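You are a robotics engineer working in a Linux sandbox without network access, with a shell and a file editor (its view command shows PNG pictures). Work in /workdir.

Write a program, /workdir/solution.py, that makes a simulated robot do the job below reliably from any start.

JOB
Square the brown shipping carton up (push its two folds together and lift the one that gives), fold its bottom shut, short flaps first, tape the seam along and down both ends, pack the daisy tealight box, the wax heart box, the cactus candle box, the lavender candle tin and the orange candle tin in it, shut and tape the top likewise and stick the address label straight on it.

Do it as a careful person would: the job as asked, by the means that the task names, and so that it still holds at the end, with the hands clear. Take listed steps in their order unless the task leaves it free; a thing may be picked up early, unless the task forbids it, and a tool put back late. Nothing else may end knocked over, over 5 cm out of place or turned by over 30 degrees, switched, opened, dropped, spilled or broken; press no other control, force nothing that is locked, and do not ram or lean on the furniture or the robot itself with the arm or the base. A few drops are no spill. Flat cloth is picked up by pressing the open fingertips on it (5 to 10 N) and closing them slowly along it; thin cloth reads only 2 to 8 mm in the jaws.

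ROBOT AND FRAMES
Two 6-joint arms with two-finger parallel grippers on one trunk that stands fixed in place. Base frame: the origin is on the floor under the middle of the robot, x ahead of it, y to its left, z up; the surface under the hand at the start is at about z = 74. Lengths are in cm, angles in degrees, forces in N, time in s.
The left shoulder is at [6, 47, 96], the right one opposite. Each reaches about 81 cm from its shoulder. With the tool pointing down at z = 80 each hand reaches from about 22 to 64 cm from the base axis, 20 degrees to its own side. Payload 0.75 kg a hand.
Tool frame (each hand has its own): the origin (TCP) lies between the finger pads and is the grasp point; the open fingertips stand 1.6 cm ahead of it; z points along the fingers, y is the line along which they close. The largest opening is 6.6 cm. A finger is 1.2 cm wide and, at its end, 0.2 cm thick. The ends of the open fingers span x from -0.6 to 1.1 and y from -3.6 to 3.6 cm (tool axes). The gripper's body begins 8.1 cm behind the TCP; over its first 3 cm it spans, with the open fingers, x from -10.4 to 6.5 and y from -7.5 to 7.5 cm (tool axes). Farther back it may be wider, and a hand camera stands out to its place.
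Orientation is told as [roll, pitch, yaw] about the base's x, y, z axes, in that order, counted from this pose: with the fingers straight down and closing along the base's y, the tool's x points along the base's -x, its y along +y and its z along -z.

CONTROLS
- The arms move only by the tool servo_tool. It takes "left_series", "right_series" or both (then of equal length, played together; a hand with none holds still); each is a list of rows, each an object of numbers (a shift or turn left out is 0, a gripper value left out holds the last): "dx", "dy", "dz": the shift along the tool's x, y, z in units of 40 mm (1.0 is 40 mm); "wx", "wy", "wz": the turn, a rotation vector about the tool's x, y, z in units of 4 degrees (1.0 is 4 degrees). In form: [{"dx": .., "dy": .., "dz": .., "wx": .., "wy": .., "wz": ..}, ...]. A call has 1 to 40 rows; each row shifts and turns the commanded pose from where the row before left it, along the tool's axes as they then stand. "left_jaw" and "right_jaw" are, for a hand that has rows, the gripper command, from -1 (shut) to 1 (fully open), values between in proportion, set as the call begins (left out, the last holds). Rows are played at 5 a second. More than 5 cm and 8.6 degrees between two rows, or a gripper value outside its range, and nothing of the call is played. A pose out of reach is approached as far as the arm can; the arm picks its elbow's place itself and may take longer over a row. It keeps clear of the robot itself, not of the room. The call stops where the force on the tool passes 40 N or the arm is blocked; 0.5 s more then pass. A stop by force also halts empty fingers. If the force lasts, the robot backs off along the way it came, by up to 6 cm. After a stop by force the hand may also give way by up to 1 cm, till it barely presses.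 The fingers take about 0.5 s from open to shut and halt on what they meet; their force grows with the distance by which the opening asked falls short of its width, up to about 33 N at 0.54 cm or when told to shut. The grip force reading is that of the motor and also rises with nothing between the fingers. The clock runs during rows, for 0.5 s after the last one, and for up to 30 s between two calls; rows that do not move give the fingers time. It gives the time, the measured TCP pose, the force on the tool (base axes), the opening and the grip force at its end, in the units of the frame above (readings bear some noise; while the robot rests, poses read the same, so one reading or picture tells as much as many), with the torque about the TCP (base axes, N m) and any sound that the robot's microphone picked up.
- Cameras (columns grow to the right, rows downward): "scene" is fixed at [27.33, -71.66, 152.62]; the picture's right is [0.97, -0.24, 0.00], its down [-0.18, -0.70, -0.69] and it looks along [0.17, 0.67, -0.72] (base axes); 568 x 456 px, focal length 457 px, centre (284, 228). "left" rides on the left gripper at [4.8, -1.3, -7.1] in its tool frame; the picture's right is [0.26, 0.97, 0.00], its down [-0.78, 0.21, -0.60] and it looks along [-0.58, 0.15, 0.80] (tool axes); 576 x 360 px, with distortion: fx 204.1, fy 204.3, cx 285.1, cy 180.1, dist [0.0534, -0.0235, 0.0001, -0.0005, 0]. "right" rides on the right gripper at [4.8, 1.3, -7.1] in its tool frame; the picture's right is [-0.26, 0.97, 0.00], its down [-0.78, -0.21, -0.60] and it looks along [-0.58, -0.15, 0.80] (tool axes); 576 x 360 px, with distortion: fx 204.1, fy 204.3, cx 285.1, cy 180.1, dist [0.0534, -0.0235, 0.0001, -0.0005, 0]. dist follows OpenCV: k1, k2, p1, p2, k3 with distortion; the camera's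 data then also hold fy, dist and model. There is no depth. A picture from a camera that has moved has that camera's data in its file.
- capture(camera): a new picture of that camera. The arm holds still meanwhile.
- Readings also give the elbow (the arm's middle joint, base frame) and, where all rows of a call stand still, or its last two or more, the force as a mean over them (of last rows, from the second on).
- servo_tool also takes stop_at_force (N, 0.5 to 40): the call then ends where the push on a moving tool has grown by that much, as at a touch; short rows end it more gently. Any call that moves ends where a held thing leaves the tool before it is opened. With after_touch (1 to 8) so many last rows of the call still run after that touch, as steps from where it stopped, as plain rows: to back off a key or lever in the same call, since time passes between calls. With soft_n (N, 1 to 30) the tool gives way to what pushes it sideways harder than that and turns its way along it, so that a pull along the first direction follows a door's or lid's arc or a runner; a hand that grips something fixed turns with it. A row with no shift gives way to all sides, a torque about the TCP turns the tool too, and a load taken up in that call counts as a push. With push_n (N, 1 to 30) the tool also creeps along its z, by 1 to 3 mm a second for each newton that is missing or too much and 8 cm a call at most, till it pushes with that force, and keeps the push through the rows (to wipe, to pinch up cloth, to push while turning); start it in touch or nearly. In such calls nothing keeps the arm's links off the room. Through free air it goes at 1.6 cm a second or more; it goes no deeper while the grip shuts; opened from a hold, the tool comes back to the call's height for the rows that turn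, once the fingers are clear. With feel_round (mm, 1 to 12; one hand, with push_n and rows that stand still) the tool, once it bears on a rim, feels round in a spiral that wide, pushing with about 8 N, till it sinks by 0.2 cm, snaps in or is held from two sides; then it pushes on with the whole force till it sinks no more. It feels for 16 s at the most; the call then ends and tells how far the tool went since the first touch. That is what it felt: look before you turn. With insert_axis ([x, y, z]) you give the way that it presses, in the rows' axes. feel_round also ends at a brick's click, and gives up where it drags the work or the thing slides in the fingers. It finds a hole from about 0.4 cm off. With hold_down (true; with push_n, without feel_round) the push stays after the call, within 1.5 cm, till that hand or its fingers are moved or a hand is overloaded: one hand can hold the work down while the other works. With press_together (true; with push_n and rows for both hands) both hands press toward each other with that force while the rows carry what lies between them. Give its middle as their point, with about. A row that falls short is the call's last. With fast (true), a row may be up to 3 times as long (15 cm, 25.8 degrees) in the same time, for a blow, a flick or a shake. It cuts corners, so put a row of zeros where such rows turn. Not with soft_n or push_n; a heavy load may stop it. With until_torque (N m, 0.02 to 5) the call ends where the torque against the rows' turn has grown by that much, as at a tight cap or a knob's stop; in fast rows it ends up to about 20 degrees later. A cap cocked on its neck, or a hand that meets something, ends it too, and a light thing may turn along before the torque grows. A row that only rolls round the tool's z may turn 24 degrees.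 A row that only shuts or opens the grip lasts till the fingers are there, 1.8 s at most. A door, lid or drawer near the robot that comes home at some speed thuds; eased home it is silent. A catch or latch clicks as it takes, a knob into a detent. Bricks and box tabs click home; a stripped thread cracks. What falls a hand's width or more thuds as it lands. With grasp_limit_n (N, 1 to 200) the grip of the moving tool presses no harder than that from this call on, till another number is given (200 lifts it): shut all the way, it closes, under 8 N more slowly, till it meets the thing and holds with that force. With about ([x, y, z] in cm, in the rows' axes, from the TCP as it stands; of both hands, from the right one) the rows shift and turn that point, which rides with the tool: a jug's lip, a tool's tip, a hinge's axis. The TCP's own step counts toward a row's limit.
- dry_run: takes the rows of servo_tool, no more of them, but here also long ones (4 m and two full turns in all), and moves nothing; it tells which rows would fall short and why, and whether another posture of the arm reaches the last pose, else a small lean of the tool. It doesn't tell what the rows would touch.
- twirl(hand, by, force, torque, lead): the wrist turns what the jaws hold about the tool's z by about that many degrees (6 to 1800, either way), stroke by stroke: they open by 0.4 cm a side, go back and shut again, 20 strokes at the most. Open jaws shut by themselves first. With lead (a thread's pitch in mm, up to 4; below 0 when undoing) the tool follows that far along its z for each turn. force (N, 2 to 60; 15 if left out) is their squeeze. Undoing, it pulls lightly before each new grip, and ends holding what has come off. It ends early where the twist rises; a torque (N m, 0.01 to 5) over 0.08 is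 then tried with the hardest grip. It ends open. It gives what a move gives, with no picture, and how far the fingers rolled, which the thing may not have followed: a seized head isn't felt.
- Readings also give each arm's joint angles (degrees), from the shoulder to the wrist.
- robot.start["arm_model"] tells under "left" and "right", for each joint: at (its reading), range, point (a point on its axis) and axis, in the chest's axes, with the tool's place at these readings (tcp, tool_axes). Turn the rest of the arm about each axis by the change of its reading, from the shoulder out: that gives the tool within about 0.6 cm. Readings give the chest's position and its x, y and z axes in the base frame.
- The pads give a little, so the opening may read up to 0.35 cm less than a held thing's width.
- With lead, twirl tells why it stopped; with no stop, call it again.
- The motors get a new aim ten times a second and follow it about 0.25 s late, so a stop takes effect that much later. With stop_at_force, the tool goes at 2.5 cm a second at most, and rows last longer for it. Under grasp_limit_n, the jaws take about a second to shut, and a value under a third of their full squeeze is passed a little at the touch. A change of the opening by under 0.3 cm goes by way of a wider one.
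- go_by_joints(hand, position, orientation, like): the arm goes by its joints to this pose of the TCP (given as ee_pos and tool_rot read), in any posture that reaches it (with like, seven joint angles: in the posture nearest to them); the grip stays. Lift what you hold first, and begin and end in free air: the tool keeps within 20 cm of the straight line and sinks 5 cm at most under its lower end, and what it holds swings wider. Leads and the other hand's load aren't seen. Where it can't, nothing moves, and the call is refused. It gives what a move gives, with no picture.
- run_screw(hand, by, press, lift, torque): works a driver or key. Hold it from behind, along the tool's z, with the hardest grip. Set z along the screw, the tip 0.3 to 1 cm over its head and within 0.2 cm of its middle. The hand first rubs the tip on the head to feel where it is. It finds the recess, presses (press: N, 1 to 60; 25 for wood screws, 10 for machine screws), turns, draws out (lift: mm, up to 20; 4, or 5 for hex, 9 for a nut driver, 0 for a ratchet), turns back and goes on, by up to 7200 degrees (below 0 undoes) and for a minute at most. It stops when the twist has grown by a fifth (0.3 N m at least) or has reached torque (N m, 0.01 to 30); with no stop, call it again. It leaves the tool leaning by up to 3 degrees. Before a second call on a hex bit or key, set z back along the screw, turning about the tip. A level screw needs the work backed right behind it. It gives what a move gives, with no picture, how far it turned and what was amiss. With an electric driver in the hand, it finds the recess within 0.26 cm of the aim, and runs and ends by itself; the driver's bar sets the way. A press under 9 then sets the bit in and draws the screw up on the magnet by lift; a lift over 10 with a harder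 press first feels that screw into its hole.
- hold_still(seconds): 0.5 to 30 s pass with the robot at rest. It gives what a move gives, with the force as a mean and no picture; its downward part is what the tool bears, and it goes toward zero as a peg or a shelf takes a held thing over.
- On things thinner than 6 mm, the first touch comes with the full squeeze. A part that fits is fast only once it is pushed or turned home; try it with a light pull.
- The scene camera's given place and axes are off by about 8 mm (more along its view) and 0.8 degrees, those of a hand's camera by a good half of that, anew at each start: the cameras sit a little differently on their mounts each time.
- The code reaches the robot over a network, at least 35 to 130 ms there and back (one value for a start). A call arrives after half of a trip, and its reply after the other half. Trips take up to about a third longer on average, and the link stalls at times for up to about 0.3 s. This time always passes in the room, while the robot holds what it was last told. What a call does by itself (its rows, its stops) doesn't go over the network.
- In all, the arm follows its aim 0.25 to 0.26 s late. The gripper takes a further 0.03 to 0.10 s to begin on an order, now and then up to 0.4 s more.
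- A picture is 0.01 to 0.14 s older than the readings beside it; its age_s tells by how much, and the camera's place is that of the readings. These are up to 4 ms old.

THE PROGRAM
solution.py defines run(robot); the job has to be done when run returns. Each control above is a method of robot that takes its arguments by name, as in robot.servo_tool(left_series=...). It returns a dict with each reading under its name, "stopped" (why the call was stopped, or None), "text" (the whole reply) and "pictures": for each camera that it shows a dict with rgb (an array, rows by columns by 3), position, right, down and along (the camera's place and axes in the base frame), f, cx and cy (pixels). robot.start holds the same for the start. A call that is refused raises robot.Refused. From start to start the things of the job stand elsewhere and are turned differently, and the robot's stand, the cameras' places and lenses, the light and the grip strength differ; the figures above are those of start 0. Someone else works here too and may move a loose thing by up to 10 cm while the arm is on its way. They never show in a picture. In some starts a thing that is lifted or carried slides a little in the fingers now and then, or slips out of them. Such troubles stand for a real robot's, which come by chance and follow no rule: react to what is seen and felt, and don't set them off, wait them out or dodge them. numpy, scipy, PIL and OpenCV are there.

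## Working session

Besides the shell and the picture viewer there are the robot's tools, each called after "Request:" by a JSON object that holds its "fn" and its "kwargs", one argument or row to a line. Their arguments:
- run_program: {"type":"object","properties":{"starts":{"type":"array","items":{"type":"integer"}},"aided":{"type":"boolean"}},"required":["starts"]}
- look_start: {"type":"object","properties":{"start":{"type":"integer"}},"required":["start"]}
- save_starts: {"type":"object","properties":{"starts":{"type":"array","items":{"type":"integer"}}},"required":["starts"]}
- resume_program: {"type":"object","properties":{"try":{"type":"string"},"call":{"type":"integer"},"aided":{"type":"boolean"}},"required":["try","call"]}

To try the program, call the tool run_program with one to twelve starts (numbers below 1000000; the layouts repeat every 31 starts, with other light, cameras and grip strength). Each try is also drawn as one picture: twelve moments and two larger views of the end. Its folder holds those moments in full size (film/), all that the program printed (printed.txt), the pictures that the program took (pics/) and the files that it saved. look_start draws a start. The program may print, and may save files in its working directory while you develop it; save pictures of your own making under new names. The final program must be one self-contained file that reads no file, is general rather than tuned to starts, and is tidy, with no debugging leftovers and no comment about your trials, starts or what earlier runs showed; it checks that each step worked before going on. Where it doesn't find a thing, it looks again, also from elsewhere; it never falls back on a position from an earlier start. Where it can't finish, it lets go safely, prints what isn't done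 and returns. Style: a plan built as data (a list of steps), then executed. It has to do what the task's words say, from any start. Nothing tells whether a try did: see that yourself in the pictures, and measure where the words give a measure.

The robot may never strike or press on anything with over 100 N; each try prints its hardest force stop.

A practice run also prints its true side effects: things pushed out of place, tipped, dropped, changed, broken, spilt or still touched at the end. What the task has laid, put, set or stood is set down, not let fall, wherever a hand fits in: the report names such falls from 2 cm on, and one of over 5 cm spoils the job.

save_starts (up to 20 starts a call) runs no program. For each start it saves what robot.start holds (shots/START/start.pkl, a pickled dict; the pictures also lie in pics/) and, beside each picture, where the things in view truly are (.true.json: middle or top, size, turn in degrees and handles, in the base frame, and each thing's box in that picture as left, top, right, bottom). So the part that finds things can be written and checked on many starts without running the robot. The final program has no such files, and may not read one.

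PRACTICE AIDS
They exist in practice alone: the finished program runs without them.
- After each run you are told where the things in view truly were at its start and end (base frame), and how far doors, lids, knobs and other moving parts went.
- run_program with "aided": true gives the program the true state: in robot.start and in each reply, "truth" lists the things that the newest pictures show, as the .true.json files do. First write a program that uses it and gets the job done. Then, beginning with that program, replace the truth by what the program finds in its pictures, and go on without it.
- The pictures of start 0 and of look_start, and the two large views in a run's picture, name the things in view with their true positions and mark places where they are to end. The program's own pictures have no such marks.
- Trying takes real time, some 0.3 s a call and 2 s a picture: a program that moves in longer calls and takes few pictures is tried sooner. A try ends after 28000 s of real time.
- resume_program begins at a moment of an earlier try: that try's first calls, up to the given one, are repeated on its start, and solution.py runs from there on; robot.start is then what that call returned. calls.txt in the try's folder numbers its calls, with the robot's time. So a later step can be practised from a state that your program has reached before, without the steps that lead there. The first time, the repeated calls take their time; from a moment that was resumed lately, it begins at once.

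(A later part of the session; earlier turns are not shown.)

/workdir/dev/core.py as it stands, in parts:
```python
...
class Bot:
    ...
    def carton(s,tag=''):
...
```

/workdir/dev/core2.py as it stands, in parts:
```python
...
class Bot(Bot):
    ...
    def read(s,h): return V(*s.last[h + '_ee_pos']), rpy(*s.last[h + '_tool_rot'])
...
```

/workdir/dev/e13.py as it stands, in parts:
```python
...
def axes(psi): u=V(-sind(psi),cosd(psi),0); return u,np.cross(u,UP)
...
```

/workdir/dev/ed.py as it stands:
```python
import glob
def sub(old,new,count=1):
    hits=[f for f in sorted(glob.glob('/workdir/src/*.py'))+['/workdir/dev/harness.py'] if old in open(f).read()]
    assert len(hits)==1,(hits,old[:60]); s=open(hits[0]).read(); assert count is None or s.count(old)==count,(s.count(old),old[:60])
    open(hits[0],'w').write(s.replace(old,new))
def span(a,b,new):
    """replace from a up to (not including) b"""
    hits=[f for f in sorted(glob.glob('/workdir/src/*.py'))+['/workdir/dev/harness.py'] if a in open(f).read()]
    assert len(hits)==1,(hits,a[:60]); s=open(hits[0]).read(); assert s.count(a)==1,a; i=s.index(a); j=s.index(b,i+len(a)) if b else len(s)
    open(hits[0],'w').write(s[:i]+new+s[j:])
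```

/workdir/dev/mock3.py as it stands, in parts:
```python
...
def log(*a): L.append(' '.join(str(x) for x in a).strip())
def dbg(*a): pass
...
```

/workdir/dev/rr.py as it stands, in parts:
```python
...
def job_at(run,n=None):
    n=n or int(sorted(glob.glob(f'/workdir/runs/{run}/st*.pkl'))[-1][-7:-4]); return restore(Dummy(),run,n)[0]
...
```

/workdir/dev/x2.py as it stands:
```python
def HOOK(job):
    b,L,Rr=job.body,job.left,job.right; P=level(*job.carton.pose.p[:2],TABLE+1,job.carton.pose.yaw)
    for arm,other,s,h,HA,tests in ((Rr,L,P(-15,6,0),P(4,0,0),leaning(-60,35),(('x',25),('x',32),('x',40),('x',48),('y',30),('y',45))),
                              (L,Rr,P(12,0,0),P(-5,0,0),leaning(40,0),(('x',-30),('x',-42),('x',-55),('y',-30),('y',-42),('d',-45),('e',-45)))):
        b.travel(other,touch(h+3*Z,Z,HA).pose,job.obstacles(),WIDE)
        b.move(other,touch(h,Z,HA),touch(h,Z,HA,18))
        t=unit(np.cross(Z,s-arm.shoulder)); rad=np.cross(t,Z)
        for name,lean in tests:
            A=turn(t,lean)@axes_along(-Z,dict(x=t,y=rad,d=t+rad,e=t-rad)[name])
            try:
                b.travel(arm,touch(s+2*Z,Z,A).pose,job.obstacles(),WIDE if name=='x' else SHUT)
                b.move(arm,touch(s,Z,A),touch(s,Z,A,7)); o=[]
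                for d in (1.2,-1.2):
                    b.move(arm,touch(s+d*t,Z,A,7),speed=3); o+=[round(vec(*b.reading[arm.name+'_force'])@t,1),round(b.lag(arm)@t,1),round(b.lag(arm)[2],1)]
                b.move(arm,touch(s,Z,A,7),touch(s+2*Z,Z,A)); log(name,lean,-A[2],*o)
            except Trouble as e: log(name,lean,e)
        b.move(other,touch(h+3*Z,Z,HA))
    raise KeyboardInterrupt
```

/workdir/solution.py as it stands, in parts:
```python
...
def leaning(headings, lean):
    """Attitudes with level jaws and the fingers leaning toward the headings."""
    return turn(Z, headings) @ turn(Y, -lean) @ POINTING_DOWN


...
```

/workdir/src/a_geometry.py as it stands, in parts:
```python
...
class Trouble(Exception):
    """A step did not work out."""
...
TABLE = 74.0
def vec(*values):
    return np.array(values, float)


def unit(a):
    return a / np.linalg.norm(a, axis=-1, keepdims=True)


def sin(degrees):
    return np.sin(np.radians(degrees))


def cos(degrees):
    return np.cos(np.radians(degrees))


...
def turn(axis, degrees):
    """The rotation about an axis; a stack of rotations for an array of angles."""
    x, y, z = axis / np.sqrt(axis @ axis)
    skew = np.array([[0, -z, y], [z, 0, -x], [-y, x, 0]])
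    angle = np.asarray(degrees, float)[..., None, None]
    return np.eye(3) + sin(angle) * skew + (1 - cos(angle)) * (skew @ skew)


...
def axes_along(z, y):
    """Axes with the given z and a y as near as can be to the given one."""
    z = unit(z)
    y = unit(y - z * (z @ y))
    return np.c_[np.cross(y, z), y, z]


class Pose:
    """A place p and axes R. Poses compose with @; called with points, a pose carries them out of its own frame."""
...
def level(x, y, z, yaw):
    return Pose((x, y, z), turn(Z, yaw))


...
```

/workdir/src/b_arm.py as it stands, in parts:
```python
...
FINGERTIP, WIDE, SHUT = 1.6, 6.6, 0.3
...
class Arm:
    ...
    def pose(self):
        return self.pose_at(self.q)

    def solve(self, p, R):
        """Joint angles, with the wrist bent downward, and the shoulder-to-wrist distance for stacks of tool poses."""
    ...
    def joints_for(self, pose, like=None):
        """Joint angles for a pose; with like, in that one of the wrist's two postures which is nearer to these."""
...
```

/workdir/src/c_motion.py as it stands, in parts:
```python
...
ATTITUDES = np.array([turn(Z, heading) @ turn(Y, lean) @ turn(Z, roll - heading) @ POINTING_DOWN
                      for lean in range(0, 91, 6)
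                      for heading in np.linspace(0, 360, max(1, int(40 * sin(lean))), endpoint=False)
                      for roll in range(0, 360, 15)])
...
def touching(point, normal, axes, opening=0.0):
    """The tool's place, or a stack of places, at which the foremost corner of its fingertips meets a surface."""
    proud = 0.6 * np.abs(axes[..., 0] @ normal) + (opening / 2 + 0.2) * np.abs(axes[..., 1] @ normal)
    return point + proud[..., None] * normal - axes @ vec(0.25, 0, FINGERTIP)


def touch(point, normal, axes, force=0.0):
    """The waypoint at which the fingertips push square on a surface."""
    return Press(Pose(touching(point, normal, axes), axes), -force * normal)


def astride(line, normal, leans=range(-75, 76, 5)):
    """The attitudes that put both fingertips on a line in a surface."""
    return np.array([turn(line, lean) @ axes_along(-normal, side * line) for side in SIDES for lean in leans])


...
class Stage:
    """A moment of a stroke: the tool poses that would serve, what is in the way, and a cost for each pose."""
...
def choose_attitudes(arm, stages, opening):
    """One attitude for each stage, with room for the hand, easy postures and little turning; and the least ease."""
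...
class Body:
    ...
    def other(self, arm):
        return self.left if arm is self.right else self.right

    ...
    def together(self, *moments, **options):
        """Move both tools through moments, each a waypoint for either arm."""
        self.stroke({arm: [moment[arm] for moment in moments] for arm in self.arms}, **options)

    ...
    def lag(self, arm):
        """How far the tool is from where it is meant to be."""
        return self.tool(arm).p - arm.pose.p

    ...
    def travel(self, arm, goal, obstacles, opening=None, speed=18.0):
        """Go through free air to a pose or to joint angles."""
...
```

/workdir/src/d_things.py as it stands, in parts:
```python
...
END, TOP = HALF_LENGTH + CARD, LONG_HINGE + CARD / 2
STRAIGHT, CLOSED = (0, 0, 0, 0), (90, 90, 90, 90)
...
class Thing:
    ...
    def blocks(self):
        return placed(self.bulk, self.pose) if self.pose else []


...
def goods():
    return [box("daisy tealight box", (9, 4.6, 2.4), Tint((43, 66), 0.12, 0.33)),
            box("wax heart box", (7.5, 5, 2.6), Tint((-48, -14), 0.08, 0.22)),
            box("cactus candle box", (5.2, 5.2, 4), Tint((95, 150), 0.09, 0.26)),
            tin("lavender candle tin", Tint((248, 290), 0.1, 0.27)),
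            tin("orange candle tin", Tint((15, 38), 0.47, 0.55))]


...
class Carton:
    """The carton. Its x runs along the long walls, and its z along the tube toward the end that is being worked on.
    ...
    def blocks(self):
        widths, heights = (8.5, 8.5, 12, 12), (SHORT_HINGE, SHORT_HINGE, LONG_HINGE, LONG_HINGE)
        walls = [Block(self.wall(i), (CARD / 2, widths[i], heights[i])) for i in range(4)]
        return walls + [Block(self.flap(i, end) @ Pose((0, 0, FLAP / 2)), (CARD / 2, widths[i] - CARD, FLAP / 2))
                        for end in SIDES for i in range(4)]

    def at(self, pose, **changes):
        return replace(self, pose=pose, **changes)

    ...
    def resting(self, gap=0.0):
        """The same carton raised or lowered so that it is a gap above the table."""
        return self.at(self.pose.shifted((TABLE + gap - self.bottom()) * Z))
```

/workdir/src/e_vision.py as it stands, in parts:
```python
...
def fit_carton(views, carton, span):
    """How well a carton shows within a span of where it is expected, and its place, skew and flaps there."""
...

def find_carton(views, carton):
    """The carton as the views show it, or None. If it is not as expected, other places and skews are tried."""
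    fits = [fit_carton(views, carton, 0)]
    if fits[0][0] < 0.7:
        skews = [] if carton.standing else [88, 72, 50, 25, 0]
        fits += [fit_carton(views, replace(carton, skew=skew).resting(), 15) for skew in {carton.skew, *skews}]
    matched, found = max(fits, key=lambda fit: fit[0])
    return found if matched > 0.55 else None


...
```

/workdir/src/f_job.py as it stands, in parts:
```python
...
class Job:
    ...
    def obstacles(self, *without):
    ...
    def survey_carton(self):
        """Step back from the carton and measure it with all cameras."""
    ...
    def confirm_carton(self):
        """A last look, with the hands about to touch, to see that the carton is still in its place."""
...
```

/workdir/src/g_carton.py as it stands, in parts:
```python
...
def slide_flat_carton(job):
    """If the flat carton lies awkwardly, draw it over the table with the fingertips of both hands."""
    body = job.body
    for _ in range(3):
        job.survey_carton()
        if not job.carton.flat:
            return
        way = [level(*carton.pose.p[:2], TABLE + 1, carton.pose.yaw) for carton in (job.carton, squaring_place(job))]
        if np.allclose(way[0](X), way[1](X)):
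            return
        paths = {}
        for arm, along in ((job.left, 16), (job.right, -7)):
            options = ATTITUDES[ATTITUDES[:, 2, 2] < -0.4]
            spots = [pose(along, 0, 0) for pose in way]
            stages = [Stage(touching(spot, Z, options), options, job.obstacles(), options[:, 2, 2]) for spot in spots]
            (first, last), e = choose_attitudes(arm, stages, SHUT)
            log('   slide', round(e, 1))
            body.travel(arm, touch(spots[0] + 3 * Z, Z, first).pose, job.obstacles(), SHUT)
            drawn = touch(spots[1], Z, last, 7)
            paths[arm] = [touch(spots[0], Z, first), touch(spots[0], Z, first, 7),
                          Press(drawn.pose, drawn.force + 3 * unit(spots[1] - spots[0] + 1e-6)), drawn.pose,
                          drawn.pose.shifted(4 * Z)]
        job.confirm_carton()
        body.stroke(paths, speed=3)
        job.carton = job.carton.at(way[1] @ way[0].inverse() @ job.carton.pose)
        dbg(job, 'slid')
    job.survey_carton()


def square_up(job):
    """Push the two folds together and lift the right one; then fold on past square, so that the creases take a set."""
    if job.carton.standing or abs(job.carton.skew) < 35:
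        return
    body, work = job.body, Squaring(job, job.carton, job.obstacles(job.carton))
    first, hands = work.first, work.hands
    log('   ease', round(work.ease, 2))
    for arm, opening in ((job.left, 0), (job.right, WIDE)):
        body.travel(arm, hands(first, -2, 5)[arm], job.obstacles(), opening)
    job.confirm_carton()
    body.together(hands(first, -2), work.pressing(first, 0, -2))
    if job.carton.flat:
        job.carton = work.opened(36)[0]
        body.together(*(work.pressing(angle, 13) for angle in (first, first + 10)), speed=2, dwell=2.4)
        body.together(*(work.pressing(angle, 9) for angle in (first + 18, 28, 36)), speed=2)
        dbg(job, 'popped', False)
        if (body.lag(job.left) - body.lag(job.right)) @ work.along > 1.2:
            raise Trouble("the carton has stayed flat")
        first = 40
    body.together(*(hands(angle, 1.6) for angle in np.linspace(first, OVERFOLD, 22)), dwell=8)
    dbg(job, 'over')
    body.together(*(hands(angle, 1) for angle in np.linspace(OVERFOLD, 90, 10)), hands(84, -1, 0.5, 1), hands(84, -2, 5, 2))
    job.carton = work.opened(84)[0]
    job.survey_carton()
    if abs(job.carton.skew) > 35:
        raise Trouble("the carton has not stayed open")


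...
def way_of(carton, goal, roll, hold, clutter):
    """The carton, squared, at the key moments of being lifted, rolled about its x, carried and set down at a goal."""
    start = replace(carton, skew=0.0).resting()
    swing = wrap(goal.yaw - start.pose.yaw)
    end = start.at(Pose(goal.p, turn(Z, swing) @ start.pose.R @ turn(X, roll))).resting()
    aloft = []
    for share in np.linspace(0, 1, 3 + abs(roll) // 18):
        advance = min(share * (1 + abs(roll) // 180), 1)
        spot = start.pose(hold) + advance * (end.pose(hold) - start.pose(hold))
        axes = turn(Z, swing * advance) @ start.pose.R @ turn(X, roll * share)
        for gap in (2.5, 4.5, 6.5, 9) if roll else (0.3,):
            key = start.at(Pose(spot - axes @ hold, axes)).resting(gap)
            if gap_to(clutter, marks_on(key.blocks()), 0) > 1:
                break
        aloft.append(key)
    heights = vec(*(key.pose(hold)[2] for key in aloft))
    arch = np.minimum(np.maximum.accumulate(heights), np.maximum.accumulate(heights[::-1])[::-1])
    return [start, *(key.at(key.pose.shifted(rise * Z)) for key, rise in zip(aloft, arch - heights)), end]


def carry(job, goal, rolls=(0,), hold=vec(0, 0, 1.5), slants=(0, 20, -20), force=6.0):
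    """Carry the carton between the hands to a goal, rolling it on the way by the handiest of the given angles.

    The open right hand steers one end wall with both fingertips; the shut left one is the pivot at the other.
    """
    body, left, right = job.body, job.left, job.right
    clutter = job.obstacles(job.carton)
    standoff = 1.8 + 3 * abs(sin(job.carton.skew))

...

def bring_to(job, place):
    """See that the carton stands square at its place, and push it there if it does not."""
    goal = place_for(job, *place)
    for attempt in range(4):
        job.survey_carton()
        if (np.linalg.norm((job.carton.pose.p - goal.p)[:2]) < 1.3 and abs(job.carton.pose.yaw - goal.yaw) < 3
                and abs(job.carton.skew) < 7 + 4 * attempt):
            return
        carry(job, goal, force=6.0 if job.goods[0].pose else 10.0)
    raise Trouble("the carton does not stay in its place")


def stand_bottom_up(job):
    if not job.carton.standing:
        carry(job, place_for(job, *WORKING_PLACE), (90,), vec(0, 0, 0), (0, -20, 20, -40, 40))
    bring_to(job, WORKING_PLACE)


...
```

```bash
cd /workdir && sed -i 's/P(4,0,0),leaning(-60,35)/P(8,0,0),leaning(-60,45)/' dev/x2.py; dev/b x2.py "RESUME='067_start18',43"; python3 - <<'E'
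exec(open('/workdir/dev/rr.py').read())
job=job_at('067_start18',43); P=level(*job.carton.pose.p[:2],TABLE+1,job.carton.pose.yaw)
print(job.left.joints_for(touch(P(8,0,0),Z,leaning(-60,45)).pose), job.right.joints_for(touch(P(-5,0,0),Z,leaning(40,0)).pose))
s=P(-15,6,0); t=unit(np.cross(Z,s-job.right.shoulder))
for l in (25,40,48): p=touch(s,Z,turn(t,l)@axes_along(-Z,t)).pose; print(s,job.right.solve(p.p,p.R))
E
```

```text
[61.5  57.78 64.77 -4.89 12.51  5.83] [ 30.61  32.   104.22   0.    43.79  -9.39]
[ 36.62 -37.09  75.  ] (array([ 18.34,  35.2 , 102.89,   0.  ,  66.91,   0.  ]), np.float64(42.24552724694585))
[ 36.62 -37.09  75.  ] (array([18.34, 45.36, 89.16,  0.  , 85.48,  0.  ]), np.float64(47.136486366055095))
[ 36.62 -37.09  75.  ] (array([18.34, 51.15, 81.77, -0.  , 95.08, -0.  ]), np.float64(49.490586273590736))
```

Request:
{"fn": "resume_program", "kwargs": {
  "try": "067_start18",
  "call": 43,
  "aided": true
}}

```text
start 18: the program ran to its end; ended at 170 s after 35 calls; force stops 1, the hardest at 40 N; side effects: parcel back is still touched; picture: runs/075_start18/film.png
truly, at the start (base frame, cm): brown shipping carton middle [39.7, -12.4, 74.2], turned -82.0 degrees; daisy tealight box middle [39.8, 20.1, 75.2], turned -25.0 degrees; brown shipping carton inside top [35.3, -13.1, 82.8], turned -82.0 degrees; wax heart box middle [28.7, 15.2, 75.3], turned -85.0 degrees; cactus candle box middle [30.0, 6.1, 76.0], turned -100.0 degrees; lavender candle tin middle [43.9, 6.1, 75.9], turned 92.0 degrees; orange candle tin middle [54.2, 25.0, 75.9], turned -9.0 degrees; address label middle [53.0, 10.6, 81.5], turned -80.0 degrees; brown shipping carton left bottom flap middle [30.3, -10.3, 74.9], turned to 0.0 degrees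 (shut 90.0, open 0.0); brown shipping carton front bottom flap middle [30.5, -13.8, 74.2], turned to 0.0 degrees (shut 90.0, open 0.0); brown shipping carton left wall middle [39.2, -9.0, 74.9], turned to 2.0 degrees (shut 90.0, open 0.0); brown shipping carton back bottom flap middle [33.0, -30.6, 75.2], turned to 0.0 degrees (shut 90.0, open 0.0); brown shipping carton back wall middle [42.2, -29.3, 75.2], turned to 178.0 degrees (shut 90.0, open 0.0); brown shipping carton left top flap middle [48.1, -7.7, 74.9], turned to 0.0 degrees (shut 90.0, open 0.0); label feeder middle [55.6, 11.0, 77.7], turned -80.0 degrees; brown shipping carton front top flap middle [49.0, -11.1, 74.2], turned to 0.0 degrees (shut 90.0, open 0.0)
truly, at the end (base frame, cm): brown shipping carton middle [38.5, -11.6, 74.3], turned -77.0 degrees; daisy tealight box middle [39.8, 20.1, 75.2], turned -25.0 degrees; wax heart box middle [28.7, 15.2, 75.3], turned -85.0 degrees; cactus candle box middle [30.0, 6.1, 76.0], turned -100.0 degrees; lavender candle tin middle [43.9, 6.1, 75.9], turned 92.0 degrees; orange candle tin middle [54.2, 25.0, 75.9], turned -9.0 degrees; address label middle [53.0, 10.6, 81.5], turned -80.0 degrees; brown shipping carton back wall middle [42.5, -28.1, 75.1], turned to 178.0 degrees (shut 90.0, open 0.0); brown shipping carton left wall middle [37.7, -8.2, 75.0], turned to 2.0 degrees (shut 90.0, open 0.0); brown shipping carton back bottom flap middle [33.3, -30.3, 75.1], turned to 0.3 degrees (shut 90.0, open 0.0); brown shipping carton back top flap middle [51.6, -26.0, 75.1], turned to 0.4 degrees (shut 90.0, open 0.0); brown shipping carton front top flap middle [47.6, -9.4, 74.3], turned to 0.1 degrees (shut 90.0, open 0.0); brown shipping carton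 left top flap middle [46.4, -6.1, 75.0], turned to 0.0 degrees (shut 90.0, open 0.0); brown shipping carton front bottom flap middle [29.4, -13.8, 74.3], turned to 0.2 degrees (shut 90.0, open 0.0); brown shipping carton left bottom flap middle [28.9, -10.3, 75.0], turned to 0.0 degrees (shut 90.0, open 0.0); label feeder middle [55.6, 11.0, 77.7], turned -80.0 degrees
truly, parts that move: brown shipping carton left bottom flap turns from 90 (shut) to 0 (open) degrees: 0 at the start, 0 to 0 on the way, 0 at the end; brown shipping carton front bottom flap turns from 90 (shut) to 0 (open) degrees: 0 at the start, 0 to 0.2 on the way, 0.2 at the end; brown shipping carton left wall turns from 90 (shut) to 0 (open) degrees: 2 at the start, 2 to 2 on the way, 2 at the end; brown shipping carton back bottom flap turns from 90 (shut) to 0 (open) degrees: 0 at the start, 0 to 0.3 on the way, 0.3 at the end; brown shipping carton back wall turns from 90 (shut) to 0 (open) degrees: 178 at the start, 178 to 178 on the way, 178 at the end; brown shipping carton left top flap turns from 90 (shut) to 0 (open) degrees: 0 at the start, 0 to 0 on the way, 0 at the end; brown shipping carton front top flap turns from 90 (shut) to 0 (open) degrees: 0 at the start, 0 to 0.1 on the way, 0.1 at the end; brown shipping carton back top flap turns from 90 (shut) to 0 (open) degrees: 0 at the start, 0 to 0.4 on the way, 0.4 at the end
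```

```bash
cd /workdir && dev/lg | head -44
```

```text
#### runs/075_start18
x 25 [-0.42 0 0.91] -11.0 -1.2 0.3 12.8 1.1 0.3
x 32 [-0.53 0 0.85] -10.7 -1.2 0.2 10.4 1.1 0.2
x 40 [-0.64 0 0.77] -9.5 -1.1 0.3 12.2 1.2 0.2
x 48 [-0.74 -0 0.67] -1.2 -0.1 0.2 7.7 0.8 0.2
y 30 [-0 0.5 0.87] -10.6 -1.1 0.3 11.9 1.3 0.3
y 45 [-0 0.71 0.71] -12.2 -1.4 0.4 9.8 1.0 0.4
ABORT Trouble('a move ended early: stopped in row 8 (right hand): the force on the tool passed its limit at 40 N (the readings are from after the stop); the commanded pose is now the measured one') [(
wall 48 cpu 3
```

```bash
cd /workdir && python3 - <<'E'
exec(open('/workdir/dev/ed.py').read())
span("def carry(job, goal,","def bring_to(",'''class WallHold:
    """How a hand bears on its end wall while the carton is carried. Fingers that lean far over would slip."""

    def __init__(self, arm, way, hold, clutter, opening, options):
        self.arm, self.hold, self.opening = arm, hold, opening
        self.poses = [key.pose for key in (way[0], *way)]
        self.standoff, stages = 1.8 + 3 * abs(sin(way[0].skew)), []
        for index, key in enumerate((way[0], *way)):
            point, normal = self.spot(index, self.standoff * (index == 0))
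            attitudes = options(key.pose.R)
            lean = np.degrees(np.arccos(np.minimum(-attitudes[..., 2] @ normal, 1)))
            stages.append(Stage(touching(point, normal, attitudes), attitudes, clutter + replace(key, skew=0.0).blocks(),
                                (np.maximum(lean - 20, 0) / 10) ** 2))
        self.attitudes, ease = choose_attitudes(arm, stages, opening)
        squareness = min(arm.sign * axes[:, 2] @ pose.R[:, 0] for axes, pose in zip(self.attitudes, self.poses))
        self.merit = min(ease, 1.1) + 5 * squareness
        self.e = round(float(ease), 1), round(float(np.degrees(np.arccos(squareness))))

    def spot(self, index, gap):
        pose = self.poses[index]
        return pose(self.hold - self.arm.sign * (END + gap) * X), -self.arm.sign * pose.R[:, 0]

    def waypoint(self, index, force=0.0, gap=0.0):
        return touch(*self.spot(index, gap), self.attitudes[index], force)


def carry(job, goal, rolls=(0,), hold=vec(0, 0, 1.5), force=7.0):
    """Carry the carton between the hands to a goal, rolling it on the way by the handiest of the given angles.

    The open right hand steers one end wall with both fingertips; the shut left one is the pivot at the other.
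    """
    body, left, right, clutter = job.body, job.left, job.right, job.obstacles(job.carton)
    options = []
    for way in (way_of(job.carton, goal, roll, hold, clutter) for roll in rolls):
        for line in turn(X, (0, -20, 20, -40, 40))[..., 1]:
            options.append((way, WallHold(right, way, hold, clutter, WIDE,
                                          lambda axes: astride(axes @ line, -axes[:, 0], range(-40, 41, 5)))))
    way, steering = max(options, key=lambda option: option[1].merit)
    pivot = WallHold(left, way, hold, clutter, SHUT, lambda axes: ATTITUDES[ATTITUDES[..., 2] @ axes[:, 0] < -cos(42)])
    log('   carry', goal.p[:2], [o[1].e for o in options], steering.e, pivot.e)

    def hands(index, push=0.0, gap=0.0):
        return {grip.arm: grip.waypoint(index, push, gap) for grip in (steering, pivot)}

    def spread():
        return (body.lag(left) - body.lag(right)) @ unit(left.pose.p - right.pose.p)

    for grip in (steering, pivot):
        body.travel(grip.arm, grip.waypoint(0, gap=grip.standoff).pose, job.obstacles(), grip.opening)
    job.confirm_carton()
    body.together(hands(1), hands(1, force), speed=2.5)
    dbg(job, 'held')
    holding = spread()
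    for part in np.array_split(np.arange(2, len(way) + 1), len(way) // 4):
        body.together(*(hands(index, force) for index in part), speed=7)
        log('   spread', round(spread() - holding, 2)) if abs(spread() - holding) > 0.4 else None
        if spread() < holding - 0.9:
            raise Trouble("the carton has slipped from between the hands")
    job.carton = way[-1]
    dbg(job, 'down')
    body.together(hands(-1), hands(-1, gap=2.5), speed=2.5)
    if job.carton.pose.R[2, 2] < 0:
        job.carton = Carton(job.carton.pose @ Pose(R=turn(X, 180)), 0.0, STRAIGHT, CLOSED)


''')
sub("carry(job, goal, force=6.0 if job.goods[0].pose else 10.0)","carry(job, goal, force=10.0 if job.packed else 7.0)")
sub("(90,), vec(0, 0, 0), (0, -20, 20, -40, 40))","(90,), vec(0, 0, 0))")
sub("    return [start, *(key.at(","    return [carton, *(key.at(")
sub("job.obstacles(), options[:, 2, 2]) for spot","job.obstacles(), slant) for spot")
sub("""            spots = [pose(along, 0, 0) for pose in way]
""","""            slant = options[:, 2, 2] + 4 * options[:, 2, 0] ** 2
            spots = [pose(along, 0, 0) for pose in way]
""")
E
cat dev/mock3.py | head -50; python3 dev/mock3.py 4 12 1 2 2>&1 | grep -i "carry\|troub\|error\|==" | cut -c1-220
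```

```text
"""plan-only run on the true layouts: python3 dev/mock3.py first-step last-step layouts..."""
import sys,os,json,glob,pickle
exec(open('/workdir/dev/rr.py').read())
L=[]
def log(*a): L.append(' '.join(str(x) for x in a).strip())
def dbg(*a): pass
class M:
    Refused=KeyError; n=0
    def servo_tool(s,**k):
        b=s.job.body; r=dict(b.reading,text='heard: rip',stopped=None); r['clock']=round(r['clock']+k.get('seconds',0)+.7+max([len(v) for v in k.values() if isinstance(v,list)]+[0])/5,1); s.n+=1
        for a in b.arms:
            r[a.name+'_joint angles']=np.insert(a.q-a.zero_error,2,0)
            if a.name+'_jaw' in k:
                w=a.opening
                if w==0:
                    for t in s.job.standing():
                        if t is not s.job.feeder and np.linalg.norm(t.pose.p-a.pose.p)<(6 if t is s.job.gun else 2): w=2.1 if t is s.job.gun else 2*t.bulk[0].half[1] if 'box' in t.name else 5
                r[a.name+'_grip_width']=w
        return r
    hold_still=servo_tool
def find_thing(v,t,s): return t.pose
def find_carton(v,c): return c
def gun_in_hand(j,v): return GUN_HANG
Job.look=lambda *a,**k:[]
def setup(s):
    m=M(); m.start=pickle.load(open(f'/workdir/shots/{s}/start.pkl','rb')); job=m.job=Job(m)
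    D={t['name']:t for c in('scene','left','right') for t in (lambda T:T if isinstance(T,list) else T['things'])(json.load(open(f'/workdir/shots/{s}/pics/000_{c}.true.json')))}
    t=D.get('brown shipping carton'); flat=Carton(Pose(R=turn(X,-90)),88)
    if t: P=level(*t['centre'],t['yaw']+180)@Pose((-8.6,0,0))
    else: t=D['brown shipping carton back wall']; P=level(*t['centre'],wrap(atan2(t['axis'][1],t['axis'][0]),180)+90)@Pose((8.4,0,0))
    job.carton=flat.at(P@flat.pose).resting()
    x,y,w=map(float,'44,-53,6 45,-59,24 38,-57,-12 49,-56,6 41,-52,24 40,-58,2 39,-55,6 37,-53,24 38,-56,18 45,-64,6 41,-49,12 40,-58,18 40,-50,-12 44,-55,8 43,-62,18 37,-55,18 44,-55,12 32,-62,12 32,-62,-6 43,-48,0 39,-59,6 36,-63,18 41,-46,22 33.5,-54.6,-12 44,-56,0 46,-56,12 39,-53,0 35,-53,6 37,-59,6 45,-59,0 41,-56,12'.split()[s].split(',')); job.gun.pose=level(x,y,76.9,w)
    t=D['address label']; job.feeder.pose=level(*t['centre'],t['yaw']+90)
    for g in job.goods:
        t=D.get(g.name); 
        if t: g.pose=level(*t['centre'],t['yaw'])
        else:
            S=lattice(range(40,62,2),range(20,30,2),(76,)); g.pose=level(*S[gap_to(job.obstacles(TABLE_TOP),S[:,None],0).argmax()][:2],74+g.height,0)
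    job.rest(job.right,job.left)
    return job
if __name__=='__main__':
    a,b=int(sys.argv[1]),int(sys.argv[2])
    for s in map(int,sys.argv[3:]):
        job=setup(s); print(f'## {s} edge {job.edge} carton {job.carton.pose.p[:2].round()} {job.carton.pose.yaw:.0f}',flush=True)
        for i,st in enumerate(PLAN[:b+1]):
            if i<2 or st.action.__name__.startswith('check'): continue
            L.clear(); bad=None
            try: st.action(job,*st.arguments)
            except Trouble as e: bad=f'!!{e} {[f.name for f in traceback.extract_tb(e.__traceback__)[1:]]}'
            L[:]=[l for l in L if not l.startswith('packed')]
5 carry [ 40 -17] [(1.0, 30), (0.8, 15), (0.5, 25), (1.5, 15), (0.3, 15)] (1.5, 15) (0.9, 37) 
11 carry [ 40 -21] [(0.5, 40), (-0.1, 40), (0.4, 25), (-0.2, 25), (-0.6, 25), (1.4, 20), (-0.7, 25), (0.4, 25), (0.2, 40), (-0.5, 20)] (1.4, 20) (1.5, 37); carry [ 40 -17] [(1.1, 35), (-0.7, 25), (1.0, 30), (0.2, 40), (-
5 carry [ 40 -17] [(1.1, 20), (1.5, 10), (0.5, 25), (1.5, 10), (0.3, 15)] (1.5, 10) (0.7, 33) 
11 carry [ 40 -21] [(0.1, 40), (0.2, 35), (0.1, 25), (-0.2, 25), (-0.5, 25), (1.4, 20), (-0.7, 25), (0.4, 25), (0.4, 25), (-0.5, 15)] (1.4, 20) (1.4, 37); carry [ 40 -17] [(1.1, 35), (-1.1, 30), (1.0, 30), (-0.6, 25), (-
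```

```bash
cd /workdir && python3 - <<'E'
exec(open('/workdir/dev/ed.py').read())
span("def find_carton(views, carton):","    matched, found = max(",'''def other_shapes(carton):
    """How a carton that is still an open tube may have come to lie or stand."""
    if max(carton.upper + carton.lower) > 20:
        return []
    heading = level(*carton.pose.p, carton.pose.yaw)
    return [Carton(heading @ Pose(R=turn(X, roll)), skew).resting()
            for roll, skews in ((-90, (88, 72, 50, 25, 0)), (0, (22, 0))) for skew in skews]


def find_carton(views, carton):
    """The carton as the views show it, or None. If it is not as expected, other places and shapes are tried."""
    fits = [fit_carton(views, carton, 0)]
    if fits[0][0] < 0.7:
        fits += [fit_carton(views, shape, 15) for shape in (carton, *other_shapes(carton))]
''')
sub("if job.carton.standing or abs(job.carton.skew) < 35:","if job.carton.standing or abs(job.carton.skew) < 15:")
sub("""    if abs(job.carton.skew) > 35:
""","""    if abs(job.carton.skew) > 22:
""")
sub("""        job.survey_carton()
        if (np.linalg.norm((job.carton.pose.p - goal.p)""","""        job.survey_carton()
        if not job.carton.standing:
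            raise Trouble("the carton has fallen on its side")
        if (np.linalg.norm((job.carton.pose.p - goal.p)""")
E
dev/b TRIES=2
```

```text
(no output)
```

Request:
{"fn": "run_program", "kwargs": {
  "starts": [1,2,23,9],
  "aided": true
}}

```text
start 1: the program ran to its end; ended at 402 s after 189 calls; force stops 0; side effects: none; picture: runs/076_start1/film.png
truly, at the start (base frame, cm): brown shipping carton middle [44.2, -13.5, 74.2], turned -72.0 degrees; daisy tealight box middle [40.7, 21.4, 75.2], turned 111.0 degrees; brown shipping carton inside top [40.0, -14.9, 82.8], turned -72.0 degrees; wax heart box middle [30.5, 24.0, 75.3], turned 120.0 degrees; cactus candle box middle [30.5, 8.8, 76.0], turned -74.0 degrees; lavender candle tin middle [41.4, 10.2, 75.9], turned -99.0 degrees; orange candle tin middle [53.1, 23.6, 75.9], turned 91.0 degrees; address label middle [54.3, 11.8, 81.5], turned -83.0 degrees; brown shipping carton left bottom flap middle [34.6, -13.0, 74.9], turned to 0.0 degrees (shut 90.0, open 0.0); brown shipping carton front bottom flap middle [35.3, -16.4, 74.2], turned to 0.0 degrees (shut 90.0, open 0.0); brown shipping carton left wall middle [43.1, -10.2, 74.9], turned to 2.0 degrees (shut 90.0, open 0.0); label feeder middle [56.9, 12.1, 77.7], turned -83.0 degrees; brown shipping carton left top flap middle [51.7, -7.4, 74.9], turned to 0.0 degrees (shut 90.0, open 0.0); brown shipping carton front top flap middle [53.2, -10.6, 74.2], turned to 0.0 degrees (shut 90.0, open 0.0); brown shipping carton back bottom flap middle [40.6, -32.6, 75.2], turned to 0.0 degrees (shut 90.0, open 0.0); brown shipping carton back wall middle [49.5, -29.7, 75.2], turned to 178.0 degrees (shut 90.0,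 open 0.0)
truly, at the end (base frame, cm): brown shipping carton middle [33.2, -22.2, 87.6], turned -51.0 degrees; daisy tealight box middle [40.7, 21.4, 75.2], turned 111.0 degrees; brown shipping carton inside top [40.0, -16.7, 92.1], turned -51.0 degrees; wax heart box middle [30.5, 24.0, 75.3], turned 120.0 degrees; cactus candle box middle [30.5, 8.8, 76.0], turned -74.0 degrees; lavender candle tin middle [41.5, 10.2, 75.9], turned -100.0 degrees; orange candle tin middle [53.1, 23.6, 75.9], turned 91.0 degrees; address label middle [54.3, 11.8, 81.5], turned -83.0 degrees; label feeder middle [56.9, 12.1, 77.7], turned -83.0 degrees; brown shipping carton front bottom flap middle [35.9, -20.0, 95.3], turned to 53.5 degrees (shut 90.0, open 0.0); brown shipping carton right bottom flap middle [45.0, -22.9, 92.2], turned to 91.2 degrees (shut 90.0, open 0.0); brown shipping carton right wall middle [47.7, -26.3, 87.6], turned to 89.4 degrees (shut 90.0, open 0.0); care cards box middle [82.8, 19.0, 77.0], turned -92.0 degrees; brown shipping carton back wall middle [46.9, -11.4, 87.6], turned to 90.6 degrees (shut 90.0, open 0.0); brown shipping carton back bottom flap middle [44.1, -13.6, 95.3], turned to 53.5 degrees (shut 90.0, open 0.0); brown shipping carton left wall middle [32.4, -7.3, 87.6], turned to 89.4 degrees (shut 90.0, open 0.0)
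truly, parts that move: brown shipping carton left bottom flap turns from 90 (shut) to 0 (open) degrees: 0 at the start, 0 to 154.4 on the way, 93 at the end; brown shipping carton front bottom flap turns from 90 (shut) to 0 (open) degrees: 0 at the start, 0 to 90.4 on the way, 53.5 at the end; brown shipping carton left wall turns from 90 (shut) to 0 (open) degrees: 2 at the start, 2 to 135 on the way, 89.4 at the end; brown shipping carton left top flap turns from 90 (shut) to 0 (open) degrees: 0 at the start, 0 to 0 on the way, 0 at the end; brown shipping carton front top flap turns from 90 (shut) to 0 (open) degrees: 0 at the start, -0.5 to 2.3 on the way, 1.5 at the end; brown shipping carton back bottom flap turns from 90 (shut) to 0 (open) degrees: 0 at the start, 0 to 90.4 on the way, 53.5 at the end; brown shipping carton back wall turns from 90 (shut) to 0 (open) degrees: 178 at the start, 45 to 178 on the way, 90.6 at the end; brown shipping carton back top flap turns from 90 (shut) to 0 (open) degrees: 0 at the start, -2.8 to 1.2 on the way, -0.4 at the end

start 2: the program ran to its end; ended at 1428 s after 694 calls; force stops 0; side effects: none; picture: runs/076_start2/film.png
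truly, at the start (base frame, cm): brown shipping carton middle [37.9, -17.0, 74.2], turned -66.0 degrees; daisy tealight box middle [39.5, 12.3, 75.2], turned -99.0 degrees; brown shipping carton inside top [33.9, -18.8, 82.8], turned -66.0 degrees; wax heart box middle [29.9, 15.2, 75.3], turned -34.0 degrees; cactus candle box middle [29.3, 6.4, 76.0], turned -87.0 degrees; lavender candle tin middle [47.9, 6.3, 75.9], turned -117.0 degrees; orange candle tin middle [47.6, 17.8, 75.9], turned -172.0 degrees; address label middle [59.6, 8.3, 81.5], turned -102.0 degrees; brown shipping carton left wall middle [36.5, -13.8, 74.9], turned to 2.0 degrees (shut 90.0, open 0.0); brown shipping carton left bottom flap middle [28.3, -17.5, 74.9], turned to 0.0 degrees (shut 90.0, open 0.0); brown shipping carton front bottom flap middle [29.4, -20.9, 74.2], turned to 0.0 degrees (shut 90.0, open 0.0); brown shipping carton back wall middle [44.9, -32.5, 75.2], turned to 178.0 degrees (shut 90.0, open 0.0); brown shipping carton back bottom flap middle [36.4, -36.3, 75.2], turned to 0.0 degrees (shut 90.0, open 0.0); brown shipping carton left top flap middle [44.7, -10.1, 74.9], turned to 0.0 degrees (shut 90.0, open 0.0); brown shipping carton front top flap middle [46.5, -13.1, 74.2], turned to 0.0 degrees (shut 90.0, open 0.0); brown shipping carton right wall middle [46.4, -35.7, 74.5], turned to 2.0 degrees (shut 90.0, open 0.0)
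truly, at the end (base frame, cm): brown shipping carton middle [46.7, -11.8, 79.2], turned -52.0 degrees; address label middle [59.6, 8.3, 81.5], turned -102.0 degrees; label feeder middle [62.1, 7.8, 77.7], turned -102.0 degrees; brown shipping carton back top flap middle [36.5, -20.0, 84.3], turned to 90.2 degrees (shut 90.0, open 0.0); brown shipping carton right top flap middle [44.8, -23.4, 83.9], turned to 90.0 degrees (shut 90.0, open 0.0); brown shipping carton back wall middle [33.1, -22.6, 79.2], turned to 90.6 degrees (shut 90.0, open 0.0); brown shipping carton front top flap middle [43.3, -14.4, 84.3], turned to 90.3 degrees (shut 90.0, open 0.0); brown shipping carton left top flap middle [35.1, -11.0, 83.9], turned to 90.0 degrees (shut 90.0, open 0.0); brown shipping carton left wall middle [32.4, -7.6, 79.2], turned to 89.4 degrees (shut 90.0, open 0.0); brown shipping carton right wall middle [47.4, -26.8, 79.2], turned to 89.4 degrees (shut 90.0, open 0.0); care cards box middle [82.8, 14.0, 77.0], turned -92.0 degrees
truly, parts that move: brown shipping carton left wall turns from 90 (shut) to 0 (open) degrees: 2 at the start, 2 to 135 on the way, 89.4 at the end; brown shipping carton left bottom flap turns from 90 (shut) to 0 (open) degrees: 0 at the start, 0 to 151.4 on the way, 89.7 at the end; brown shipping carton front bottom flap turns from 90 (shut) to 0 (open) degrees: 0 at the start, -1.5 to 90.3 on the way, 90 at the end; brown shipping carton back wall turns from 90 (shut) to 0 (open) degrees: 178 at the start, 45 to 178 on the way, 90.6 at the end; brown shipping carton back bottom flap turns from 90 (shut) to 0 (open) degrees: 0 at the start, -1.5 to 90.3 on the way, 90 at the end; brown shipping carton left top flap turns from 90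 (shut) to 0 (open) degrees: 0 at the start, 0 to 143.8 on the way, 90 at the end; brown shipping carton front top flap turns from 90 (shut) to 0 (open) degrees: 0 at the start, -87.7 to 90.3 on the way, 90.3 at the end; brown shipping carton right wall turns from 90 (shut) to 0 (open) degrees: 2 at the start, 2 to 135 on the way, 89.4 at the end

start 23: the program ran to its end; ended at 1366 s after 667 calls; force stops 0; side effects: none; picture: runs/076_start23/film.png
truly, at the start (base frame, cm): brown shipping carton middle [33.6, -16.0, 74.2], turned -75.0 degrees; daisy tealight box middle [36.7, 13.6, 75.2], turned 92.0 degrees; brown shipping carton inside top [29.3, -17.1, 82.8], turned -75.0 degrees; wax heart box middle [29.1, 18.8, 75.3], turned -86.0 degrees; cactus candle box middle [30.8, 4.1, 76.0], turned 165.0 degrees; lavender candle tin middle [39.9, 4.4, 75.9], turned 172.0 degrees; orange candle tin middle [51.8, 20.1, 75.9], turned 46.0 degrees; address label middle [49.1, 7.5, 81.5], turned -90.0 degrees; brown shipping carton back top flap middle [47.2, -29.9, 75.2], turned to 0.0 degrees (shut 90.0, open 0.0); brown shipping carton back wall middle [38.1, -32.3, 75.2], turned to 178.0 degrees (shut 90.0, open 0.0); brown shipping carton back bottom flap middle [29.1, -34.8, 75.2], turned to 0.0 degrees (shut 90.0, open 0.0); brown shipping carton front top flap middle [42.7, -13.5, 74.2], turned to 0.0 degrees (shut 90.0, open 0.0); brown shipping carton left top flap middle [41.4, -10.2, 74.9], turned to 0.0 degrees (shut 90.0, open 0.0); label feeder middle [51.7, 7.5, 77.7], turned -90.0 degrees; red tape gun middle [43.0, -54.8, 76.9], turned -12.0 degrees; brown shipping carton left wall middle [32.7, -12.6, 74.9], turned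 to 2.0 degrees (shut 90.0, open 0.0)
truly, at the end (base frame, cm): brown shipping carton middle [46.4, -10.7, 79.2], turned -49.0 degrees; address label middle [36.3, -18.2, 84.5], turned -139.0 degrees; red tape gun middle [43.4, -55.2, 76.9], turned -3.0 degrees; brown shipping carton right top flap middle [44.9, -22.3, 83.9], turned to 90.0 degrees (shut 90.0, open 0.0); brown shipping carton back top flap middle [36.5, -19.2, 84.3], turned to 90.3 degrees (shut 90.0, open 0.0); brown shipping carton right wall middle [47.7, -25.6, 79.2], turned to 90.1 degrees (shut 90.0, open 0.0); brown shipping carton back wall middle [33.2, -22.0, 79.2], turned to 89.9 degrees (shut 90.0, open 0.0); brown shipping carton front top flap middle [43.1, -13.5, 84.3], turned to 90.2 degrees (shut 90.0, open 0.0); brown shipping carton left wall middle [31.8, -7.1, 79.2], turned to 90.1 degrees (shut 90.0, open 0.0); brown shipping carton left top flap middle [34.6, -10.4, 83.9], turned to 90.0 degrees (shut 90.0, open 0.0)
truly, parts that move: brown shipping carton back top flap turns from 90 (shut) to 0 (open) degrees: 0 at the start, -84.9 to 90.3 on the way, 90.3 at the end; brown shipping carton back wall turns from 90 (shut) to 0 (open) degrees: 178 at the start, 45 to 178 on the way, 89.9 at the end; brown shipping carton back bottom flap turns from 90 (shut) to 0 (open) degrees: 0 at the start, 0 to 90.6 on the way, 90 at the end; brown shipping carton front top flap turns from 90 (shut) to 0 (open) degrees: 0 at the start, -88.3 to 90.3 on the way, 90.2 at the end; brown shipping carton left top flap turns from 90 (shut) to 0 (open) degrees: 0 at the start, 0 to 141.6 on the way, 90 at the end; brown shipping carton left wall turns from 90 (shut) to 0 (open) degrees: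 2 at the start, 2 to 135 on the way, 90.1 at the end; brown shipping carton left bottom flap turns from 90 (shut) to 0 (open) degrees: 0 at the start, 0 to 156.4 on the way, 89.8 at the end; brown shipping carton front bottom flap turns from 90 (shut) to 0 (open) degrees: 0 at the start, 0 to 90.6 on the way, 90.1 at the end

start 9: the program ran to its end; ended at 1443 s after 671 calls; force stops 0; side effects: none; picture: runs/076_start9/film.png
truly, at the start (base frame, cm): daisy tealight box middle [39.7, 15.6, 75.2], turned 93.0 degrees; brown shipping carton inside top [37.5, -24.8, 82.8], turned -74.0 degrees; wax heart box middle [30.1, 13.8, 75.3], turned -80.0 degrees; cactus candle box middle [31.2, 2.4, 76.0], turned -76.0 degrees; lavender candle tin middle [45.0, 0.9, 75.9], turned -30.0 degrees; orange candle tin middle [56.1, 13.6, 75.9], turned -94.0 degrees; address label middle [56.6, 1.5, 81.5], turned -91.0 degrees; brown shipping carton left bottom flap middle [32.2, -22.8, 74.9], turned to 0.0 degrees (shut 90.0, open 0.0); brown shipping carton left wall middle [40.8, -20.2, 74.9], turned to 2.0 degrees (shut 90.0, open 0.0); brown shipping carton front bottom flap middle [32.8, -26.2, 74.2], turned to 0.0 degrees (shut 90.0, open 0.0); brown shipping carton left top flap middle [49.4, -17.7, 74.9], turned to 0.0 degrees (shut 90.0, open 0.0); brown shipping carton front top flap middle [50.8, -20.9, 74.2], turned to 0.0 degrees (shut 90.0, open 0.0); brown shipping carton back bottom flap middle [37.6, -42.5, 75.2], turned to 0.0 degrees (shut 90.0, open 0.0); brown shipping carton back wall middle [46.6, -39.9, 75.2], turned to 178.0 degrees (shut 90.0, open 0.0); brown shipping carton right bottom flap middle [39.0, -45.8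, 74.5], turned to -0.0 degrees (shut 90.0, open 0.0); brown shipping carton back top flap middle [55.6, -37.2, 75.2], turned to 0.0 degrees (shut 90.0, open 0.0)
truly, at the end (base frame, cm): brown shipping carton middle [46.8, -12.1, 79.2], turned -51.0 degrees; address label middle [36.6, -19.3, 84.5], turned -141.0 degrees; brown shipping carton back top flap middle [36.6, -20.2, 84.3], turned to 90.2 degrees (shut 90.0, open 0.0); brown shipping carton left top flap middle [35.0, -11.4, 83.9], turned to 90.0 degrees (shut 90.0, open 0.0); brown shipping carton back wall middle [33.3, -23.0, 79.2], turned to 89.8 degrees (shut 90.0, open 0.0); brown shipping carton front top flap middle [43.4, -14.8, 84.3], turned to 90.2 degrees (shut 90.0, open 0.0); brown shipping carton left wall middle [32.3, -8.1, 79.2], turned to 90.2 degrees (shut 90.0, open 0.0); brown shipping carton right top flap middle [45.0, -23.6, 83.9], turned to 90.0 degrees (shut 90.0, open 0.0); brown shipping carton right wall middle [47.7, -27.0, 79.2], turned to 90.2 degrees (shut 90.0, open 0.0)
truly, parts that move: brown shipping carton left bottom flap turns from 90 (shut) to 0 (open) degrees: 0 at the start, 0 to 150.6 on the way, 89.8 at the end; brown shipping carton left wall turns from 90 (shut) to 0 (open) degrees: 2 at the start, 2 to 135 on the way, 90.2 at the end; brown shipping carton front bottom flap turns from 90 (shut) to 0 (open) degrees: 0 at the start, 0 to 90.4 on the way, 90 at the end; brown shipping carton left top flap turns from 90 (shut) to 0 (open) degrees: 0 at the start, 0 to 141.2 on the way, 90 at the end; brown shipping carton front top flap turns from 90 (shut) to 0 (open) degrees: 0 at the start, -82.9 to 90.3 on the way, 90.2 at the end; brown shipping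 carton back bottom flap turns from 90 (shut) to 0 (open) degrees: 0 at the start, 0 to 90.4 on the way, 90 at the end; brown shipping carton back wall turns from 90 (shut) to 0 (open) degrees: 178 at the start, 45 to 178 on the way, 89.8 at the end; brown shipping carton right bottom flap turns from 90 (shut) to 0 (open) degrees: -0 at the start, -0 to 150.3 on the way, 89.8 at the end
```

```bash
cd /workdir && dev/tr
```

```text
#### runs/076_start1
  [117 t=280.1 step 8:] #129 !!TROUBLE a move ended early: stopped in row 22 (right hand): the held thing left the tool; the commanded pose is now the measured one tape_seam/bring_gun_up/travel/play d=[0.2 0.3 0] dyaw=0 tilt 90 lW 90 
  [172 t=376.8 step 8:] #173 !!TROUBLE the right arm does not reach [64 -67 86.2] (joints [-32 68 24 42 90 87]) tape_seam/take_gun/hover_over/travel/joints_for d=[0.3 0.6 0] dyaw=0 tilt 90 lW 89 B:93,92,90,90 T:0,?,?,-3
FAILED fold the bottom's long flaps
wall 306 cpu 21
#### runs/076_start2
  [174 t=413.6 step 11:] #202 !!TROUBLE the right arm does not reach [50.6 -29.5 81.7] (joints [6 70 39 45 115 -108]) turn_upright/bring_to/carry/together/stroke/joints_for d=[0.4 -0.4 -0] dyaw=0 tilt 90 lW 88 rW 88 B:90,90,90,90 T:0,0
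  [465 t=952.5 step 18:] #480 !!TROUBLE the right arm does not reach [50.6 -29.5 81.7] (joints [6 70 39 45 115 -108]) bring_to/carry/together/stroke/joints_for d=[0.2 -0.3 -0] dyaw=-2 tilt 90 lW 88 rW 88 B:90,90,90,90 T:0,0,-49,-47
  [535 t=1075.3 step 21:]  TEXT 574 ['heard: snap, rip']
  [535 t=1075.3 step 21:] #577 !!TROUBLE the tape has parted tape_seam/roll d=[0 -0.2 -0] dyaw=0 tilt 90 lW 89 rW 89 B:?,90,?,? T:90,90,90,90
  [636 t=1292.2 step 21:]  TEXT 670 ['heard: rip, snap, rip']
  [636 t=1292.2 step 21:] #673 !!TROUBLE the tape has parted tape_seam/roll d=[0.2 -0.1 -0] dyaw=-1 tilt 90 lW 89 rW 89 B:?,?,?,? T:90,90,90,90
FAILED fold the top's long flaps
wall 1427 cpu 68
#### runs/076_start23
  [129 t=297.0 step 8:] #139 !!TROUBLE a move ended early: stopped in row 11 (right hand): the held thing left the tool; the commanded pose is now the measured one tape_seam/take_gun/move/stroke/play d=[0.2 -0.3 0] dyaw=0 tilt 90 lW 9
  [293 t=649.1 step 13:] #314 !!TROUBLE the daisy tealight box has been moved pack/pick_up/confirm d=[0.3 -0.1 -0] dyaw=0 tilt 90 lW 90 rW 90 B:?,?,90,90 T:0,?,-50,-48
FINISHED
wall 1337 cpu 66
#### runs/076_start9
  [511 t=1074.2 step 21:]  TEXT 546 ['heard: rip, snap, rip']
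  [511 t=1074.2 step 21:] #549 !!TROUBLE the tape has parted tape_seam/roll d=[-0.4 0.2 -0] dyaw=0 tilt 90 lW 90 rW 90 B:?,?,?,? T:90,90,90,90
FINISHED
wall 1462 cpu 63
```

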